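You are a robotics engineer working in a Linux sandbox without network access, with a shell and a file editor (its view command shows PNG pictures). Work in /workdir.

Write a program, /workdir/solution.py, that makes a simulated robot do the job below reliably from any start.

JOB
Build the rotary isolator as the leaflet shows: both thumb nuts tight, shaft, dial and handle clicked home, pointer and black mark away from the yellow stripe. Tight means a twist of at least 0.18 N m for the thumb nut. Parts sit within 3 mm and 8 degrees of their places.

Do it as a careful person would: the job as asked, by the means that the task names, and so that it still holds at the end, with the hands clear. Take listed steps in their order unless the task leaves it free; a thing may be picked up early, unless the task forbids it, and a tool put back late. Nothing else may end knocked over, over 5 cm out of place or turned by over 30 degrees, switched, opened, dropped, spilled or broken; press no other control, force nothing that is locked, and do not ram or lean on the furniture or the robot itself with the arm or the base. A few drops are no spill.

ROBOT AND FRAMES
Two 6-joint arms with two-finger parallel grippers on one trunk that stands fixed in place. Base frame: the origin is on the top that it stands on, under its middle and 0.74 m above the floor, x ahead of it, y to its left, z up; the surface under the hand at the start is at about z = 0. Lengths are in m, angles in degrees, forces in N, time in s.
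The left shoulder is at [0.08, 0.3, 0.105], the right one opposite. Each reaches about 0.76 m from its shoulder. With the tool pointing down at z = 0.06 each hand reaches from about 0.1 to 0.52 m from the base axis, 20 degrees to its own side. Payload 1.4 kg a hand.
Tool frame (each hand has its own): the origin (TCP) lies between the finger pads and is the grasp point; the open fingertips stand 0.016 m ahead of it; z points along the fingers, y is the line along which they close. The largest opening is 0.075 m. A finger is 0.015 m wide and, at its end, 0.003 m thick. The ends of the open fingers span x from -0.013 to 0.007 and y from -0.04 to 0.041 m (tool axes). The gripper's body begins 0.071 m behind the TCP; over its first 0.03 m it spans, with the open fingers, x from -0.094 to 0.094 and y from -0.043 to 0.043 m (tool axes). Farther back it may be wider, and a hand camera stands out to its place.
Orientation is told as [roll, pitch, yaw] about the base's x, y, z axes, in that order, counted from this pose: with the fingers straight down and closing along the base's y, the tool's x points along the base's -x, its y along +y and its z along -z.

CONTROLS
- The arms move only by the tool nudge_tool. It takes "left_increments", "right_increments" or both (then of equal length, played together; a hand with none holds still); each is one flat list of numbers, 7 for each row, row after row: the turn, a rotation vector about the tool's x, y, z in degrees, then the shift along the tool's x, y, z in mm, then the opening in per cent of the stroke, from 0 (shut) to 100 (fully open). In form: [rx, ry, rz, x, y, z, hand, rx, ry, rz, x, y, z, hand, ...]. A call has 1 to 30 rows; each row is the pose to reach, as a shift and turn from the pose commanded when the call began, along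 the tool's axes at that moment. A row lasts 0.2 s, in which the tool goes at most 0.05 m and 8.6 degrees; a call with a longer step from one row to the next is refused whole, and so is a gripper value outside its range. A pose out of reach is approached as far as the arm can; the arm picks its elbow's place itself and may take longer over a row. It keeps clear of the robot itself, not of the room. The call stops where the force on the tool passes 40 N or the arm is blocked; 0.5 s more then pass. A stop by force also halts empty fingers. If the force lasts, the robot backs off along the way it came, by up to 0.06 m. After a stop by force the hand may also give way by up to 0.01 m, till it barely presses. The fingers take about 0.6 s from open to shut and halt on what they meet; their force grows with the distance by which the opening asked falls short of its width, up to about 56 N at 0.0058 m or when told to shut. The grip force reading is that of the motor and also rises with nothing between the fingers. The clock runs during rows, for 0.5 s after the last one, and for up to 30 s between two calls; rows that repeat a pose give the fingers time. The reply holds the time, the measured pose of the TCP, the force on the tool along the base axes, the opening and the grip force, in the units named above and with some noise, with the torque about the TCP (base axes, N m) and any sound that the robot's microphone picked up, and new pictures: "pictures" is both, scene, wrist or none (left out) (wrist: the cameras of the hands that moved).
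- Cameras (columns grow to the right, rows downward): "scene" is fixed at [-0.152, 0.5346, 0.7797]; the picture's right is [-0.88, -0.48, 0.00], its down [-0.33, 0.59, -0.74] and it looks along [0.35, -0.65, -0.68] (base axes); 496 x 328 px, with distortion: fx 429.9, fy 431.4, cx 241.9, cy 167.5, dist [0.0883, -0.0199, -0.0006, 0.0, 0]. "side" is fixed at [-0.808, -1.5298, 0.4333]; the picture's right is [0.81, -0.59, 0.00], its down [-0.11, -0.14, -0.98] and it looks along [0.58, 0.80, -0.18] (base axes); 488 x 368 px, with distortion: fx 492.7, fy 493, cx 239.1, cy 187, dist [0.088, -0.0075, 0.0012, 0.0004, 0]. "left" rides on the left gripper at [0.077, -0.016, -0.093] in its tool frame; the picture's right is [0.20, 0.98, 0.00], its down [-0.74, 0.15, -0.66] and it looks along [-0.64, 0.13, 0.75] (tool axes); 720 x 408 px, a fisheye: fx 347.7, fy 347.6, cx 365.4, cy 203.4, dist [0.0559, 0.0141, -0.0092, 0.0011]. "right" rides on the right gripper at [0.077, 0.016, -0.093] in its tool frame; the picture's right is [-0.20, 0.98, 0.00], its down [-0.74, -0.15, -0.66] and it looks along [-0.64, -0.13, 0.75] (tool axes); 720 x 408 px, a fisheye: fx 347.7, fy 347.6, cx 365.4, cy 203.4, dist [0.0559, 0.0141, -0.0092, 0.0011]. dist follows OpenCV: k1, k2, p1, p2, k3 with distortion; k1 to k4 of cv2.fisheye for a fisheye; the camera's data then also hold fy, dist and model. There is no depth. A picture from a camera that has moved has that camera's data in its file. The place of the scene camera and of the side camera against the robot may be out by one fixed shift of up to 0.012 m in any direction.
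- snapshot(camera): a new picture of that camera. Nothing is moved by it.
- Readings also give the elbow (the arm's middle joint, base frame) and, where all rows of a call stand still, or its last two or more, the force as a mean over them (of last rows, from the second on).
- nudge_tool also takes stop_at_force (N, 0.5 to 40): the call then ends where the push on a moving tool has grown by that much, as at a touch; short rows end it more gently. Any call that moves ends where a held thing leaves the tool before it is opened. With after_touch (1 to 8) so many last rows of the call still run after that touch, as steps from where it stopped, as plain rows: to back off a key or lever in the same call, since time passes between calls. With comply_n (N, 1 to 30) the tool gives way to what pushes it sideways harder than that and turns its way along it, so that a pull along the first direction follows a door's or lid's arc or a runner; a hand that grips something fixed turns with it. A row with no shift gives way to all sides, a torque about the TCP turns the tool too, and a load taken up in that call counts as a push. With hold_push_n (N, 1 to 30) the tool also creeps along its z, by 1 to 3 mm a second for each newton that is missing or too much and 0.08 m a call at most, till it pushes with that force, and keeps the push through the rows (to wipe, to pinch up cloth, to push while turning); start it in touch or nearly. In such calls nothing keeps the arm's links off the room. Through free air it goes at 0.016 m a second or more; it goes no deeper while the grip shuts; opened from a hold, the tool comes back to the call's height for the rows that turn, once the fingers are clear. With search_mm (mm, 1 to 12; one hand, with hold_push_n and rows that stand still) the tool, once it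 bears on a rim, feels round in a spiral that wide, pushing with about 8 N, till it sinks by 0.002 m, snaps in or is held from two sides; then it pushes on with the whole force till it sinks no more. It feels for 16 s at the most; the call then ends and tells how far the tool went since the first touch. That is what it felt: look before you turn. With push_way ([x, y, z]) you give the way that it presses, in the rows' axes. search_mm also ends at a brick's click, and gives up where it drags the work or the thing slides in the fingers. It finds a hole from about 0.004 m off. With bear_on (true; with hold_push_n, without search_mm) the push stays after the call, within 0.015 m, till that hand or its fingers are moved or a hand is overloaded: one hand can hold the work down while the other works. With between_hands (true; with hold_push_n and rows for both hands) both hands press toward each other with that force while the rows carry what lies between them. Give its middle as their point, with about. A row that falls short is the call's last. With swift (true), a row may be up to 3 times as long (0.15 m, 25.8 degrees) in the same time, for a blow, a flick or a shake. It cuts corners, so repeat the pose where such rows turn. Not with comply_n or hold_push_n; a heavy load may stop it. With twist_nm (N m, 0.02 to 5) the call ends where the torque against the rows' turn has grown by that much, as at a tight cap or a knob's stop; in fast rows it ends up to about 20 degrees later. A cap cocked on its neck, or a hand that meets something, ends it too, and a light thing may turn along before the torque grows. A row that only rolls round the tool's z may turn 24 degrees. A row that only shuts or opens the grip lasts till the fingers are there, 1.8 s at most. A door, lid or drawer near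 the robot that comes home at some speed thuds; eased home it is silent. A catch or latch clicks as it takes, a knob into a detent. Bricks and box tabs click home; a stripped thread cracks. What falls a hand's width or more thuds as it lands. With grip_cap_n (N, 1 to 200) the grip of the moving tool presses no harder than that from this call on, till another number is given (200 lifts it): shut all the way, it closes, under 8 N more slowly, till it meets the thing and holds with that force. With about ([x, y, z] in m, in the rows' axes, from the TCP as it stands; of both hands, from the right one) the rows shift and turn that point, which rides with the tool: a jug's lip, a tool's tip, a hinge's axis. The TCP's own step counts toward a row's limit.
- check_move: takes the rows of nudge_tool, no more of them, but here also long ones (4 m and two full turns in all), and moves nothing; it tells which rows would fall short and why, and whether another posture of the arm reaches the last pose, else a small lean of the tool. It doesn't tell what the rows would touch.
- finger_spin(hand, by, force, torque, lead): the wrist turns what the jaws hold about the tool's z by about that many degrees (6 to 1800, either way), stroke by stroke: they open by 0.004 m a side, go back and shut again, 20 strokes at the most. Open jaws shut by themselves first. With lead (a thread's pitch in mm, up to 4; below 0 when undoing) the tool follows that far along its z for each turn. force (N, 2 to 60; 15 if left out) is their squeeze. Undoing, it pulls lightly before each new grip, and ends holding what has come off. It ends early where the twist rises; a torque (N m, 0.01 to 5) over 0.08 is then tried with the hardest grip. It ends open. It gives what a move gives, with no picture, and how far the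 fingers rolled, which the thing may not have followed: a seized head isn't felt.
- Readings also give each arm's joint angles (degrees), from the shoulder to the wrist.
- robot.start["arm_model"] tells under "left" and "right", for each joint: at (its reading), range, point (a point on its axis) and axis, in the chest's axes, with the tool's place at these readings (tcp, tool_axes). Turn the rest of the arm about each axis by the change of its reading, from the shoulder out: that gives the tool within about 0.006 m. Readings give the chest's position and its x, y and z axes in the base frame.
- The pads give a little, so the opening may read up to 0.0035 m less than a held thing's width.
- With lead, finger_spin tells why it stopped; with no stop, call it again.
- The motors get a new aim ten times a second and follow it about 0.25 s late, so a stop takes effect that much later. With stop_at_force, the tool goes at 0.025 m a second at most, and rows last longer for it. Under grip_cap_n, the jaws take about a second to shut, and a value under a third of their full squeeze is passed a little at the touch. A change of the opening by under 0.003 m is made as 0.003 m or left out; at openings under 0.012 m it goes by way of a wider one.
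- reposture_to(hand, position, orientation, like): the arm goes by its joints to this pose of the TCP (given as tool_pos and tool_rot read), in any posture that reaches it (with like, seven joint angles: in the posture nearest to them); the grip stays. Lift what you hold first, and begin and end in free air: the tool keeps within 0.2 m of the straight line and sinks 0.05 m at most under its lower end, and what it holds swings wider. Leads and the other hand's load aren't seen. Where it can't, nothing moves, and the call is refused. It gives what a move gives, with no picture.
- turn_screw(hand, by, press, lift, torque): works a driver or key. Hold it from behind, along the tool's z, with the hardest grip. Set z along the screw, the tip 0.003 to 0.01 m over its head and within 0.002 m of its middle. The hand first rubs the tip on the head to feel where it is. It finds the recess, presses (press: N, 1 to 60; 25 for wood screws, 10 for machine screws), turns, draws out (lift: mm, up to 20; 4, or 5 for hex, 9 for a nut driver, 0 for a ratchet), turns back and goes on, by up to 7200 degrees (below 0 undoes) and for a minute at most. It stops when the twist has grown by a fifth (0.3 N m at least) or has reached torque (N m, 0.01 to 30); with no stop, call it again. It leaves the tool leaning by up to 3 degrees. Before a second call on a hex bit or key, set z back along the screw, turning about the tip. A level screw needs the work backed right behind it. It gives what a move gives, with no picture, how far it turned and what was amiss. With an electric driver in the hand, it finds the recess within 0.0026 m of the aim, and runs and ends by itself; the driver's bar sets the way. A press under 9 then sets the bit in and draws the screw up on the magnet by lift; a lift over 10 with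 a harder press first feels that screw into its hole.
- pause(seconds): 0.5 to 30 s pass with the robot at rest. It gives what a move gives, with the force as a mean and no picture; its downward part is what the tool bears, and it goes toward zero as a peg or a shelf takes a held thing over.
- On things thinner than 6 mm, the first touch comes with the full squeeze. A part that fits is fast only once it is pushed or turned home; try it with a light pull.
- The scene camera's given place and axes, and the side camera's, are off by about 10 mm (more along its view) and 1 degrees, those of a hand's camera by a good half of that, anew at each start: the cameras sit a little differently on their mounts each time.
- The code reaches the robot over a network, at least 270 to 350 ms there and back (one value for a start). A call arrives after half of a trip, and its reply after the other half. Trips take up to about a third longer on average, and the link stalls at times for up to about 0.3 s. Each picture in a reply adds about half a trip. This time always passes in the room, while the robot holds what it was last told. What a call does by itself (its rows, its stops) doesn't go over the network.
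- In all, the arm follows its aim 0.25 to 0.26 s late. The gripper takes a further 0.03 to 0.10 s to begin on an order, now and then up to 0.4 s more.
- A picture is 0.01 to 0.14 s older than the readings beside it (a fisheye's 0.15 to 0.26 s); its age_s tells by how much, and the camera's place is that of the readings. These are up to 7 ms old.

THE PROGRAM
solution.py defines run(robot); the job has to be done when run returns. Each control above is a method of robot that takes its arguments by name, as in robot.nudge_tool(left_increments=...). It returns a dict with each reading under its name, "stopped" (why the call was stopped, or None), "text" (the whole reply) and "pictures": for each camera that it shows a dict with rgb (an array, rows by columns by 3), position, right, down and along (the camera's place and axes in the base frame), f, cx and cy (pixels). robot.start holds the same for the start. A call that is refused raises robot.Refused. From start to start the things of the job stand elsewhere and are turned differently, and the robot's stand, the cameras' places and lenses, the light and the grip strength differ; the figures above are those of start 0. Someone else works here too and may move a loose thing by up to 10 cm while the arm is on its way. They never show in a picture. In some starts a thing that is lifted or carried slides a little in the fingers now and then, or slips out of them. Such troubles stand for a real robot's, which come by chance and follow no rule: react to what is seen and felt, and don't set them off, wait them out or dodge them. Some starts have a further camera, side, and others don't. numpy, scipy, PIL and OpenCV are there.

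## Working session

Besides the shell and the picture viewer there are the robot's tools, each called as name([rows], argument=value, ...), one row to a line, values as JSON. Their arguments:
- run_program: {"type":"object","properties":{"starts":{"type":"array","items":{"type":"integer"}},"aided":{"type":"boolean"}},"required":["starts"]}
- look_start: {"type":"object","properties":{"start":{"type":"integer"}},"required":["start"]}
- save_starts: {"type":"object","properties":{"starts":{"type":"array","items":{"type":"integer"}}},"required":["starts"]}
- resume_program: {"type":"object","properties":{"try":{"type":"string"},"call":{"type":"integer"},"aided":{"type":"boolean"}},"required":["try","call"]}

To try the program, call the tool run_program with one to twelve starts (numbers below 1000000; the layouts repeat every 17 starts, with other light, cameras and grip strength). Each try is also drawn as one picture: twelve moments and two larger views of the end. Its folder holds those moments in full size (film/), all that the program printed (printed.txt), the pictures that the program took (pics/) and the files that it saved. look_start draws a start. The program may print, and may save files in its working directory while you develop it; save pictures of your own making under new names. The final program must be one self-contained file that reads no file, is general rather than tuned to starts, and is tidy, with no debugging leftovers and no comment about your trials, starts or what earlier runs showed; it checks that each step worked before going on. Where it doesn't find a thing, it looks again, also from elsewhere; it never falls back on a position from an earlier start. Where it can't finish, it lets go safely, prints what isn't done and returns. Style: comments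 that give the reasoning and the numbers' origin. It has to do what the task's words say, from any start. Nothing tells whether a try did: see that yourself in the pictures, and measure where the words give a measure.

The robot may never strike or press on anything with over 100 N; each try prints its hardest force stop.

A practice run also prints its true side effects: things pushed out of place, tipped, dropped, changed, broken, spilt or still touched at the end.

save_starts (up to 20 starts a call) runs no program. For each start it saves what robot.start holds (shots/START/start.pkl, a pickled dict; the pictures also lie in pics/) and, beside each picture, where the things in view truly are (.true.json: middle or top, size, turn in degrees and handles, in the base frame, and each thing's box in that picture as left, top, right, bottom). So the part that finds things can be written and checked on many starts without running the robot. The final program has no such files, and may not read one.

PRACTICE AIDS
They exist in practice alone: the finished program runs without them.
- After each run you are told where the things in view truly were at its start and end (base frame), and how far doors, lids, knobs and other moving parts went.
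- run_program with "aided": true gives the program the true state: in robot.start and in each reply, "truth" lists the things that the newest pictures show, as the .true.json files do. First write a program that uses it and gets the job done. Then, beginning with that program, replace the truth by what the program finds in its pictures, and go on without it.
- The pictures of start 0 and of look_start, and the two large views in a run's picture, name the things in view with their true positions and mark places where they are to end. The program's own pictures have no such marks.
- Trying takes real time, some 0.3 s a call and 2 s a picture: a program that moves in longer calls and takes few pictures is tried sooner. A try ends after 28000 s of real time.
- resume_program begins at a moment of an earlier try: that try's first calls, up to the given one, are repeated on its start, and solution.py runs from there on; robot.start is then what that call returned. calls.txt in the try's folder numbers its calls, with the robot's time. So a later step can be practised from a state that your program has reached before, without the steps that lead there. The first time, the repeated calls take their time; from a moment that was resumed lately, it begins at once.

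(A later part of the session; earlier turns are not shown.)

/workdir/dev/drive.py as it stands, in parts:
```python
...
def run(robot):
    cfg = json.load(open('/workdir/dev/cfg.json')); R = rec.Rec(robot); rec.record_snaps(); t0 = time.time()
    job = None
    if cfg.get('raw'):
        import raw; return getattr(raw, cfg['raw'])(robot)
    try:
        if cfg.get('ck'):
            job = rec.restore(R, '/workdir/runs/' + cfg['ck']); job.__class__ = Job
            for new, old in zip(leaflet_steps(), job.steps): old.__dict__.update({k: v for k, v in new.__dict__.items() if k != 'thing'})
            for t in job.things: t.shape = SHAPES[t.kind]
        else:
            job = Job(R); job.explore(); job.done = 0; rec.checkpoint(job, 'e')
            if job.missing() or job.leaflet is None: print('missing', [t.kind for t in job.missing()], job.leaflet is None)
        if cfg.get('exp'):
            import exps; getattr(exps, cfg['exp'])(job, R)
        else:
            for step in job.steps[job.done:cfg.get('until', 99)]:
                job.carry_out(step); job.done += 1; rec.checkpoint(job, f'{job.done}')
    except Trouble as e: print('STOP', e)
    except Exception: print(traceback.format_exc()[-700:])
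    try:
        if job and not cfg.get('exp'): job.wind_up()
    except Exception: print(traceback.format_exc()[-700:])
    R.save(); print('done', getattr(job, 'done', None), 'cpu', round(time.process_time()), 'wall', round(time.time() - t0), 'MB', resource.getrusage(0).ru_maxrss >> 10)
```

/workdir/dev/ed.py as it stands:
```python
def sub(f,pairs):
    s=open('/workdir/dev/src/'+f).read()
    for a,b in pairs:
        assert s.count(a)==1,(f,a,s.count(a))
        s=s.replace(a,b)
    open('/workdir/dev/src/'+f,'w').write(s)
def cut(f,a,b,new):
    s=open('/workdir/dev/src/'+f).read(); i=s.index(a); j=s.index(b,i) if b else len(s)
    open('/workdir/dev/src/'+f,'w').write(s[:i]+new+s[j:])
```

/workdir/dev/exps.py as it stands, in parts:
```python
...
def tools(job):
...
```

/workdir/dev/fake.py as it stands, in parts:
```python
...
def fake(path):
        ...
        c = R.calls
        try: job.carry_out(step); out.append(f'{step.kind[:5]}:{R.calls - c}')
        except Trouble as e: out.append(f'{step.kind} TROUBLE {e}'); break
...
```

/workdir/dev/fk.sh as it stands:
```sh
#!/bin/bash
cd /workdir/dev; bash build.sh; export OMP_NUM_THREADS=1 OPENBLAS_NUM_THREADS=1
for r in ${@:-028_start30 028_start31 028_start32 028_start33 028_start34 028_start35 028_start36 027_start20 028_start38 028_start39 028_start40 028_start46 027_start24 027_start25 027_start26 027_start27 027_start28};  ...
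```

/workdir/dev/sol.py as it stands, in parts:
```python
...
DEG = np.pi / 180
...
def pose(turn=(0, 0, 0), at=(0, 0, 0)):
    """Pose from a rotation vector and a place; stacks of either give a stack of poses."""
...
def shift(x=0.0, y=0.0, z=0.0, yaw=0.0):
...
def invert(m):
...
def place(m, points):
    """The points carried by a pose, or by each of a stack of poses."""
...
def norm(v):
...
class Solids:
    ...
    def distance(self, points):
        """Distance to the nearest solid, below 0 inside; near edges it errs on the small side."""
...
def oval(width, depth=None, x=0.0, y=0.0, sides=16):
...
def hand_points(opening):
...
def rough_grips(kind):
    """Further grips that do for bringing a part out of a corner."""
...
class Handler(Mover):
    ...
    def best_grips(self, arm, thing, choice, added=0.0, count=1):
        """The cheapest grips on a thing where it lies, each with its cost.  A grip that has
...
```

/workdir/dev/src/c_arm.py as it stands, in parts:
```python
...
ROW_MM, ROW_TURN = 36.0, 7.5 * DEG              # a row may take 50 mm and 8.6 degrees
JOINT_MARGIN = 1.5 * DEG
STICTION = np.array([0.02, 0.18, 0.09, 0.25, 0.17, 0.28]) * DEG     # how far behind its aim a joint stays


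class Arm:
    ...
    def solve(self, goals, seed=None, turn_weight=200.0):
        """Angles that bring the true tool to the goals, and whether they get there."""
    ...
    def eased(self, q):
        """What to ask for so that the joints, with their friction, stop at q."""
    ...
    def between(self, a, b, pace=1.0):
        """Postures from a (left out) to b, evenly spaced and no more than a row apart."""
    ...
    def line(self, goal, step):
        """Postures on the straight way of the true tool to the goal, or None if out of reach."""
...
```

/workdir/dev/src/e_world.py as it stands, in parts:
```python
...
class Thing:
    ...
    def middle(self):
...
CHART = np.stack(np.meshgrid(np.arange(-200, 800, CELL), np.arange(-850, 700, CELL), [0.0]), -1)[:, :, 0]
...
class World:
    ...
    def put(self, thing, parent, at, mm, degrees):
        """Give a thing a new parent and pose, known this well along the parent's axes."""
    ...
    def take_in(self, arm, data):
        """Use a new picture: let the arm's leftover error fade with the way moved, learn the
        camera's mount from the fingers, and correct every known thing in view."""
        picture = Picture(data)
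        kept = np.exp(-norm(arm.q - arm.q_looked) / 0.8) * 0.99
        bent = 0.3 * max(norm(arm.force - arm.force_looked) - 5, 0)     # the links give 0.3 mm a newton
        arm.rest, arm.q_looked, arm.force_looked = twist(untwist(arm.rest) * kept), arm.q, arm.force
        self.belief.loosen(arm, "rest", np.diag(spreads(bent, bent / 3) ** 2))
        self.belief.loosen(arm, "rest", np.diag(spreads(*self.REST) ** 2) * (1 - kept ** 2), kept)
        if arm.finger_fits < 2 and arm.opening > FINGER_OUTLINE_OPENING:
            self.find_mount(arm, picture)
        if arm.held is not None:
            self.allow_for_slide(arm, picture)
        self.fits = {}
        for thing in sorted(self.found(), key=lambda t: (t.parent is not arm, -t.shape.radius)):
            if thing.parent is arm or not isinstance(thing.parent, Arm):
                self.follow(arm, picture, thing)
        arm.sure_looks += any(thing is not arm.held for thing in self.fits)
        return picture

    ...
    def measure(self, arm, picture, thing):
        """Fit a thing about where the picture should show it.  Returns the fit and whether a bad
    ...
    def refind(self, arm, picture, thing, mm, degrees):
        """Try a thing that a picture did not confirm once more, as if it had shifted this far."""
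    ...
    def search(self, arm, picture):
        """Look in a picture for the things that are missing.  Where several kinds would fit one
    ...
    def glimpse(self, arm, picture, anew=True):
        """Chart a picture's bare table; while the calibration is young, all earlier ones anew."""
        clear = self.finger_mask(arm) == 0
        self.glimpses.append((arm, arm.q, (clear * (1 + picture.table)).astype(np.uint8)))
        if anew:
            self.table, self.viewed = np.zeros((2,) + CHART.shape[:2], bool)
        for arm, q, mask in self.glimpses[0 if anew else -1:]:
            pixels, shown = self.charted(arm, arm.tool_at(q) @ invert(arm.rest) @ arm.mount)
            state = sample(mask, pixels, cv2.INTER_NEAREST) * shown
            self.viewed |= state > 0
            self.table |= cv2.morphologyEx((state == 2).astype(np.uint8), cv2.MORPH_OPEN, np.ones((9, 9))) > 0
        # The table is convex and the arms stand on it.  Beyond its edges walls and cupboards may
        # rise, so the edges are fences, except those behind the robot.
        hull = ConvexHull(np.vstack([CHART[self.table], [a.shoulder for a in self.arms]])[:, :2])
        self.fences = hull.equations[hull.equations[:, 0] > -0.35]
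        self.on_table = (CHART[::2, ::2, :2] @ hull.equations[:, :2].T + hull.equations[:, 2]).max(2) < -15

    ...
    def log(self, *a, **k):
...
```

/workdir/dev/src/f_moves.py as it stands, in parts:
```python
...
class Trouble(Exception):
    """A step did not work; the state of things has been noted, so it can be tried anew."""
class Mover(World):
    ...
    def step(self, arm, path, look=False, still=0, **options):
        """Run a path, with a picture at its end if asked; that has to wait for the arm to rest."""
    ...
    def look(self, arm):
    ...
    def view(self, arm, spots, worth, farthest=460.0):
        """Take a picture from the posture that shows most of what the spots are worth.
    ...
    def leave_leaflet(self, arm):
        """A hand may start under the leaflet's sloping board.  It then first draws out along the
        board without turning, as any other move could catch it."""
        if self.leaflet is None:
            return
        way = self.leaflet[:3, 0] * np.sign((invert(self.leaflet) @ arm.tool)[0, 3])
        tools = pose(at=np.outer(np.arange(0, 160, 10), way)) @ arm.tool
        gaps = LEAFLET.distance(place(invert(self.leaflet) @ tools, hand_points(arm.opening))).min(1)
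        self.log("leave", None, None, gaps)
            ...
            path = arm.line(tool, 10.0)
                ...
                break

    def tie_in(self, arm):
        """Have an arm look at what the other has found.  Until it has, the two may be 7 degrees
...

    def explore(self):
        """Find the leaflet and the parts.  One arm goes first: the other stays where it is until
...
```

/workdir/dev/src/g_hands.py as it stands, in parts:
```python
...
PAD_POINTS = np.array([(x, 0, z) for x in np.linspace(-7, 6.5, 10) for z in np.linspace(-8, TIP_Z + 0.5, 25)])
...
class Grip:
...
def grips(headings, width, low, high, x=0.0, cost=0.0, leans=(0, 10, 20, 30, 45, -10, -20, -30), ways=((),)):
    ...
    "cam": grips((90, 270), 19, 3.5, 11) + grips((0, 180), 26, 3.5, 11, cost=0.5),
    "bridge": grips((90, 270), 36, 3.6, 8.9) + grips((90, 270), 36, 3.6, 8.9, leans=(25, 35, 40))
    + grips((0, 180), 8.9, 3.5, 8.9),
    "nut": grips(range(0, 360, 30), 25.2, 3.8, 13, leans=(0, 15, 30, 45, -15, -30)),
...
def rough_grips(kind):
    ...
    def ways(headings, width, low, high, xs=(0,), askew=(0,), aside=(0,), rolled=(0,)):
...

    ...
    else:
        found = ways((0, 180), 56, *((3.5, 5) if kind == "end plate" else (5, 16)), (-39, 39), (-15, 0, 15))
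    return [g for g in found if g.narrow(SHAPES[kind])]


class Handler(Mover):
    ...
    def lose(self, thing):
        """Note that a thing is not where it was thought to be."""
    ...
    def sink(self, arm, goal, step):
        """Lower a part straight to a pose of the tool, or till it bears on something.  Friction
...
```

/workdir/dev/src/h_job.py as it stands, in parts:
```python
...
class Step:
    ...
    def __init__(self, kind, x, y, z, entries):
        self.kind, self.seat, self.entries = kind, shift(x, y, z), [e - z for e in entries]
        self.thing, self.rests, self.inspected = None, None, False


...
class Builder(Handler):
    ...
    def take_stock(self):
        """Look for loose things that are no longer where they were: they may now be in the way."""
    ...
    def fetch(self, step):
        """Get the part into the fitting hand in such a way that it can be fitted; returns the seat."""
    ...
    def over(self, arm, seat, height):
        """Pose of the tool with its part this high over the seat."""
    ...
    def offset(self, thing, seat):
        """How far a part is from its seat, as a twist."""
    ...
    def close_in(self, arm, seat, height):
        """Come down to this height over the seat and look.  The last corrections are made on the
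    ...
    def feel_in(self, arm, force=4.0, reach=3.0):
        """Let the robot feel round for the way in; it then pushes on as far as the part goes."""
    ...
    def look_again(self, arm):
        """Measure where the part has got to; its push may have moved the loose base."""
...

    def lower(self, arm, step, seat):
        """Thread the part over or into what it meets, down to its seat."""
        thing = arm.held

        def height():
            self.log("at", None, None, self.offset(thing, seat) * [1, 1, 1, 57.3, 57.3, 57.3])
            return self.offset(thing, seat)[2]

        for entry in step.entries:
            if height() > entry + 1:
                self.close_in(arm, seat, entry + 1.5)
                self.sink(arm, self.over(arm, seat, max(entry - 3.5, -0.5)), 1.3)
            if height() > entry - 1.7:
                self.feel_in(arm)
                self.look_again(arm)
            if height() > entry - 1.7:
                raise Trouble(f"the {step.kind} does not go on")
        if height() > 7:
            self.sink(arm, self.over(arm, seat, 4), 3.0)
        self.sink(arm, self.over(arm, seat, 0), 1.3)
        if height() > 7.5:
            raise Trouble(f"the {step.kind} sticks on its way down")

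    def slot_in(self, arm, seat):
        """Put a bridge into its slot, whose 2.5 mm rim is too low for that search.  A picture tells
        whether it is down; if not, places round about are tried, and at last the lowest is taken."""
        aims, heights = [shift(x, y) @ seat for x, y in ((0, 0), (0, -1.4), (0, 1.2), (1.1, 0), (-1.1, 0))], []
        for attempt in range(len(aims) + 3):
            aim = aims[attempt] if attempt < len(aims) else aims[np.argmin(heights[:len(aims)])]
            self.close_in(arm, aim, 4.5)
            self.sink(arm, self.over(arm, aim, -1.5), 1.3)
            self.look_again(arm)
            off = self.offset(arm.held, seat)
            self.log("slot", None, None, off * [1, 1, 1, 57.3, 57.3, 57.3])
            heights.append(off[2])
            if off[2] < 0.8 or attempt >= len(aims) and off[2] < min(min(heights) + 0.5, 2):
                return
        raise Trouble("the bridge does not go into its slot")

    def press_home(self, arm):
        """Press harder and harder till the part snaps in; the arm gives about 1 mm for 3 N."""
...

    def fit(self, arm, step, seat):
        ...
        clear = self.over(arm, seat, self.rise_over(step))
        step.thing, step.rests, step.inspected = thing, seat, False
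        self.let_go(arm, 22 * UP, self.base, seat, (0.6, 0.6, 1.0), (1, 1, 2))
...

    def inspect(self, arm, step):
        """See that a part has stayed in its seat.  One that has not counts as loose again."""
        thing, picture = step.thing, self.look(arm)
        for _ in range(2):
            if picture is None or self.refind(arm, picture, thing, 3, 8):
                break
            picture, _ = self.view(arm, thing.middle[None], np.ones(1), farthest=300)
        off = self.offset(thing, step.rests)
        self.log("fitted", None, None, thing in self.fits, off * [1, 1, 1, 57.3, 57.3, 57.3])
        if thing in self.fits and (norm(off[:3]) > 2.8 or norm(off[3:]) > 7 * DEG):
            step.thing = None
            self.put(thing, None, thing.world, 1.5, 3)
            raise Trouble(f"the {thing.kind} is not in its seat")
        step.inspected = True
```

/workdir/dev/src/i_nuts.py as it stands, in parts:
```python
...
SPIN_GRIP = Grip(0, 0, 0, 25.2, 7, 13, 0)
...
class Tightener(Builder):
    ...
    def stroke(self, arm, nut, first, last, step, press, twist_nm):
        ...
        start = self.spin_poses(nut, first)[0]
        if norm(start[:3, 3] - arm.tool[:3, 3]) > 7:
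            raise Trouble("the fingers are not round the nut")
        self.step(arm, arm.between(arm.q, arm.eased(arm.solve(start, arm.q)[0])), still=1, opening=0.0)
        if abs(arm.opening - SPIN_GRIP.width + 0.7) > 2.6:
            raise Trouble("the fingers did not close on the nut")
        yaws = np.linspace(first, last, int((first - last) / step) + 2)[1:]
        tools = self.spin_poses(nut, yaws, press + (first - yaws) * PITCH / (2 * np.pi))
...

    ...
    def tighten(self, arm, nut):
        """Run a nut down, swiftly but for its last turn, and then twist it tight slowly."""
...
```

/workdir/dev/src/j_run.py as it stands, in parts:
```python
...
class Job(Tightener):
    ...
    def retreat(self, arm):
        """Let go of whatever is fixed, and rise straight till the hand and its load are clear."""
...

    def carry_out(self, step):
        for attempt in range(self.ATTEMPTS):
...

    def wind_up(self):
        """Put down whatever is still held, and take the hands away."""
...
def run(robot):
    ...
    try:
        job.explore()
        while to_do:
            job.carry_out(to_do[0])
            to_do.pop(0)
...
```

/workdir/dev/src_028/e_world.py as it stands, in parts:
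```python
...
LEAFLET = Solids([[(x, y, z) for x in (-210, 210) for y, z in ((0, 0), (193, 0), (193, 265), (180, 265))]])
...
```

```bash
cd /workdir/dev; rm -rf src_036; cp -r src src_036; python - <<'E'
from ed import *
sub('e_world.py', [("""        # The table is convex and the arms stand on it.  Beyond its edges walls and cupboards may
        # rise, so the edges are fences, except those behind the robot.
        hull = ConvexHull(np.vstack([CHART[self.table], [a.shoulder for a in self.arms]])[:, :2])
""", """        # The table is convex.  Beyond its edges walls and cupboards may rise, so the edges are
        # fences, except those behind the robot.  The arms have room where they stand, seen or not.
        stands = [oval(width, sides=8) + at[:2] for a in self.arms for at, width in ((a.shoulder, 300), (a.home_tool[:3, 3], 120))]
        hull = ConvexHull(np.vstack([CHART[self.table][:, :2]] + stands))
""")])
cut('f_moves.py', "        tools = pose(at=np.outer(np.arange(0, 160, 10), way))", "    def tie_in", '''        tools = pose(at=np.outer(np.arange(0, 260, 10), way)) @ arm.tool
        gaps = LEAFLET.distance(place(invert(self.leaflet) @ tools, hand_points(arm.opening))).min(1)
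        self.log("leave", None, None, gaps)
        for tool in tools[np.argmax(gaps >= min(70, gaps.max())):0:-1] if gaps[0] < 45 else []:
            path = arm.line(tool, 10.0)
            if path is not None:
                self.step(arm, path, still=1)
                break

''')
sub('g_hands.py', [
 ('''grips((90, 270), 36, 3.6, 8.9) + grips((90, 270), 36, 3.6, 8.9, leans=(25, 35, 40))
    + grips((0, 180), 8.9, 3.5, 8.9),''', '''grips((90, 270), 36, 4.1, 8.9) + grips((90, 270), 36, 4.1, 8.9, leans=(25, 35, 40))
    + grips((0, 180), 8.9, 4.1, 8.9),'''),
 ('''        found = ways((0, 180), 56, *((3.5, 5) if kind == "end plate" else (5, 16)), (-39, 39), (-15, 0, 15))
''', '''        # The higher grips keep the fingertips over the base's plate, should a part lie beside it.
        found = (ways((0, 180), 56, 3.5, 5, (-39, 39), (-15, 0, 15)) + ways((0, 180), 56, 9.2, 13, (-15, 0, 15)) if kind == "end plate"
                 else [g for low in (5, 9.5) for g in ways((0, 180), 56, low, 16, (-39, 39), (-15, 0, 15))])
''')])
cut('h_job.py', "    def lower(self", "    def press_home", '''    def lower(self, arm, step, seat):
        """Thread the part over or into what it meets, down to its seat."""
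        def height():
            self.log("at", None, None, self.offset(arm.held, seat) * [1, 1, 1, 57.3, 57.3, 57.3])
            # What the links have given under a load since the last picture isn't in the readings.
            return self.offset(arm.held, seat)[2] + GIVE * max(arm.force[2] - arm.force_looked[2], 0)

        for entry in step.entries:
            if height() > entry + 1:
                self.close_in(arm, seat, entry + 1.5)
                self.sink(arm, self.over(arm, seat, max(entry - 4.5, -0.5)), 1.3)
            if height() > entry - 2.2:
                self.feel_in(arm)
                self.look_again(arm)
            if height() > entry - 1.7:
                raise Trouble(f"the {step.kind} does not go on")
        if height() > 7:
            self.sink(arm, self.over(arm, seat, 4), 3.0)
        self.sink(arm, self.over(arm, seat, 0), 1.3)
        if height() > (4 if step.kind == "nut" else 9):
            raise Trouble(f"the {step.kind} sticks on its way down")

    def slot_in(self, arm, seat):
        """Put a bridge into its slot, whose 3 mm rim is too low for that search.  A picture tells
        whether it has passed the rim, on which the fingertips may then stand; if not, places
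        round about are tried."""
        for x, y in ((0, 0), (0, 0.8), (0, -0.8), (0.8, 0), (-0.8, 0), (0, 0)):
            aim = shift(x, y) @ seat
            self.close_in(arm, aim, 4.5)
            self.sink(arm, self.over(arm, aim, -0.7), 1.3)
            self.look_again(arm)
            off = self.offset(arm.held, seat)
            self.log("slot", None, None, off * [1, 1, 1, 57.3, 57.3, 57.3])
            tips = off[2] + place(invert(arm.held.pose), PAD_POINTS)[:, 2].min()
            if off[2] < 1.3 or (off[2] < 2.1 or tips < 4.2) and norm(off[:2]) < 1:
                return
        raise Trouble("the bridge does not go into its slot")

''')
cut('h_job.py', "    def inspect(self", None, '''    def inspect(self, arm, step):
        """See that a part has stayed in its seat.  One that has not counts as loose again."""
        thing, picture, traces = step.thing, self.look(arm), []
        for _ in range(3):
            if picture is None or self.refind(arm, picture, thing, 3, 8):
                break
            fit, telling = self.measure(arm, picture, thing)
            traces += [fit.grade] * telling if fit else []
            picture, _ = self.view(arm, thing.middle[None], np.ones(1), farthest=300)
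        off = self.offset(thing, step.rests)
        self.log("fitted", None, None, thing in self.fits, off * [1, 1, 1, 57.3, 57.3, 57.3], traces)
        if thing.kind == "nut":                 # it may slide on as far as it likes
            off[2] = max(off[2], 0)
        if thing not in self.fits and traces and max(traces) < 0.36:
            self.lose(thing)
        elif thing in self.fits and (norm(off[:3]) > 2.8 or norm(off[3:]) > 7 * DEG):
            self.put(thing, None, thing.world, 1.5, 3)
        else:
            step.inspected = True
            return
        step.thing = None
        raise Trouble(f"the {thing.kind} is not in its seat")
''')
sub('c_arm.py', [("JOINT_MARGIN = 1.5 * DEG\n", "JOINT_MARGIN = 1.5 * DEG\nGIVE = 0.3                                      # mm that the links bend for a newton on the tool\n")])
sub('e_world.py', [("bent = 0.3 * max(norm(arm.force - arm.force_looked) - 5, 0)     # the links give 0.3 mm a newton", "bent = GIVE * max(norm(arm.force - arm.force_looked) - 5, 0)")])
sub('i_nuts.py', [('''        if norm(start[:3, 3] - arm.tool[:3, 3]) > 7:
            raise Trouble("the fingers are not round the nut")
        self.step(arm, arm.between(arm.q, arm.eased(arm.solve(start, arm.q)[0])), still=1, opening=0.0)
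        if abs(arm.opening - SPIN_GRIP.width + 0.7) > 2.6:
            raise Trouble("the fingers did not close on the nut")
''', '''        if norm((start[:3, 3] - arm.tool[:3, 3]) * [0.6, 0.6, 1]) > 7:
            raise Trouble("the fingers are not round the nut")
        self.step(arm, arm.between(arm.q, arm.solve(start, arm.q)[0]), still=1, pressing=True, opening=0.0)
        if abs(arm.opening - SPIN_GRIP.width + 0.7) > 2.6:
            raise Trouble("the fingers did not close on the nut")
''')])
cut('j_run.py', "    def carry_out(self", "    def wind_up", '''    def persist(self, name, action):
        """Do something; after a mishap, get clear and try it anew."""
        for attempt in range(self.ATTEMPTS):
            try:
                self.log("STEP", None, None, name, attempt)
                for arm in self.arms if attempt else []:
                    self.retreat(arm)
                return action()
            except (Trouble, self.robot.Refused, np.linalg.LinAlgError) as trouble:
                print(f"{name}: {trouble}"[:160])
                self.log("TROUBLE", None, None, str(trouble))
        raise Trouble(f"{self.ATTEMPTS} tries at the {name} failed")

    def carry_out(self, step):
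        """Take a step of the leaflet, or what is left of it."""
        if step.thing is None:
            self.take_stock()
            self.fit(self.fitter, step, self.fetch(step))
        self.inspect(self.fitter, step)
        if step.kind == "nut":
            self.tighten(self.fitter, step.thing)

''')
sub('j_run.py', [("        job.explore()\n", "        job.persist(\"survey\", job.explore)\n"), ("job.carry_out(to_do[0])", "job.persist(to_do[0].kind, lambda: job.carry_out(to_do[0]))")])
sub('h_job.py', [("        else:\n            step.inspected = True\n            return\n", "        else:\n            return\n"),
  ("self.thing, self.rests, self.inspected = None, None, False", "self.thing, self.rests = None, None"),
  ("step.thing, step.rests, step.inspected = thing, seat, False", "step.thing, step.rests = thing, seat")])
for f, a, b in (('drive.py', "job.explore();", "job.persist('survey', job.explore);"), ('drive.py', "job.carry_out(step);", "job.persist(step.kind, lambda: job.carry_out(step));"),
                ('fake.py', "job.carry_out(step);", "job.persist(step.kind, lambda: job.carry_out(step));")):
    s = open(f).read(); assert a in s; open(f, 'w').write(s.replace(a, b))
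E
bash build.sh; python -c "import sol"; grep -n "inspected" src/*.py exps.py
```

```text
(no output)
```

```bash
cd /workdir/dev; python - <<'E'
from ed import *
sub('h_job.py', [('''        if thing.kind == "nut":                 # it may slide on as far as it likes
            off[2] = max(off[2], 0)
''', '''        if thing.kind == "nut":                 # it may have turned and gone on down
            off[2:] = max(off[2], 0), 0, 0, 0
''')])
E
bash fk.sh 036_start41 036_start47; python - <<'E'
import fake, rec, sys, time
from sol import *
job, R = fake.fake('/workdir/runs/036_start49/ck_7.pkl'); rec.OUT[0] = sys.stdout
t = next(t for t in job.things if t.kind == 'grey deck'); t.pose = shift(214, -40, yaw=-88 * DEG)
t0 = time.time()
for a in job.arms: print(a.side, [(round(c, 1), g.key, g.low, g.opening) for c, g in job.best_grips(a, t, rough_grips(t.kind), count=4)], len(rough_grips(t.kind)), time.time() - t0)
E
```

```text
164 MB 036_start41 22 38 20 21 24 20 21 26 21 22 25 72 94 21 21 | 469 calls 159 pics 3071 rows 35 s
162 MB 036_start47 21 26 33 21 38 20 22 24 21 33 26 74 91 21 24 | 497 calls 169 pics 3353 rows 50 s
right [(np.float64(4.5), (-39, 0, -12, 15, 0, 0), 9.5, np.float64(67.0)), (np.float64(4.9), (-39, 0, 25, -15, 0, 0), 9.5, np.float64(67.0))] 140 0.16628670692443848
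left [(np.float64(4.5), (-39, 180, -12, -15, 0, 0), 9.5, np.float64(67.0)), (np.float64(4.7), (-39, 180, 25, 15, 0, 0), 9.5, np.float64(67.0)), (np.float64(5.7), (-39, 180, 42, 15, 0, 0), 9.5, np.float64(67.0)), (np.float64(5.7), (-39, 180, 42, -15, 0, 0), 9.5, np.float64(67.0))] 140 0.2807164192199707
```

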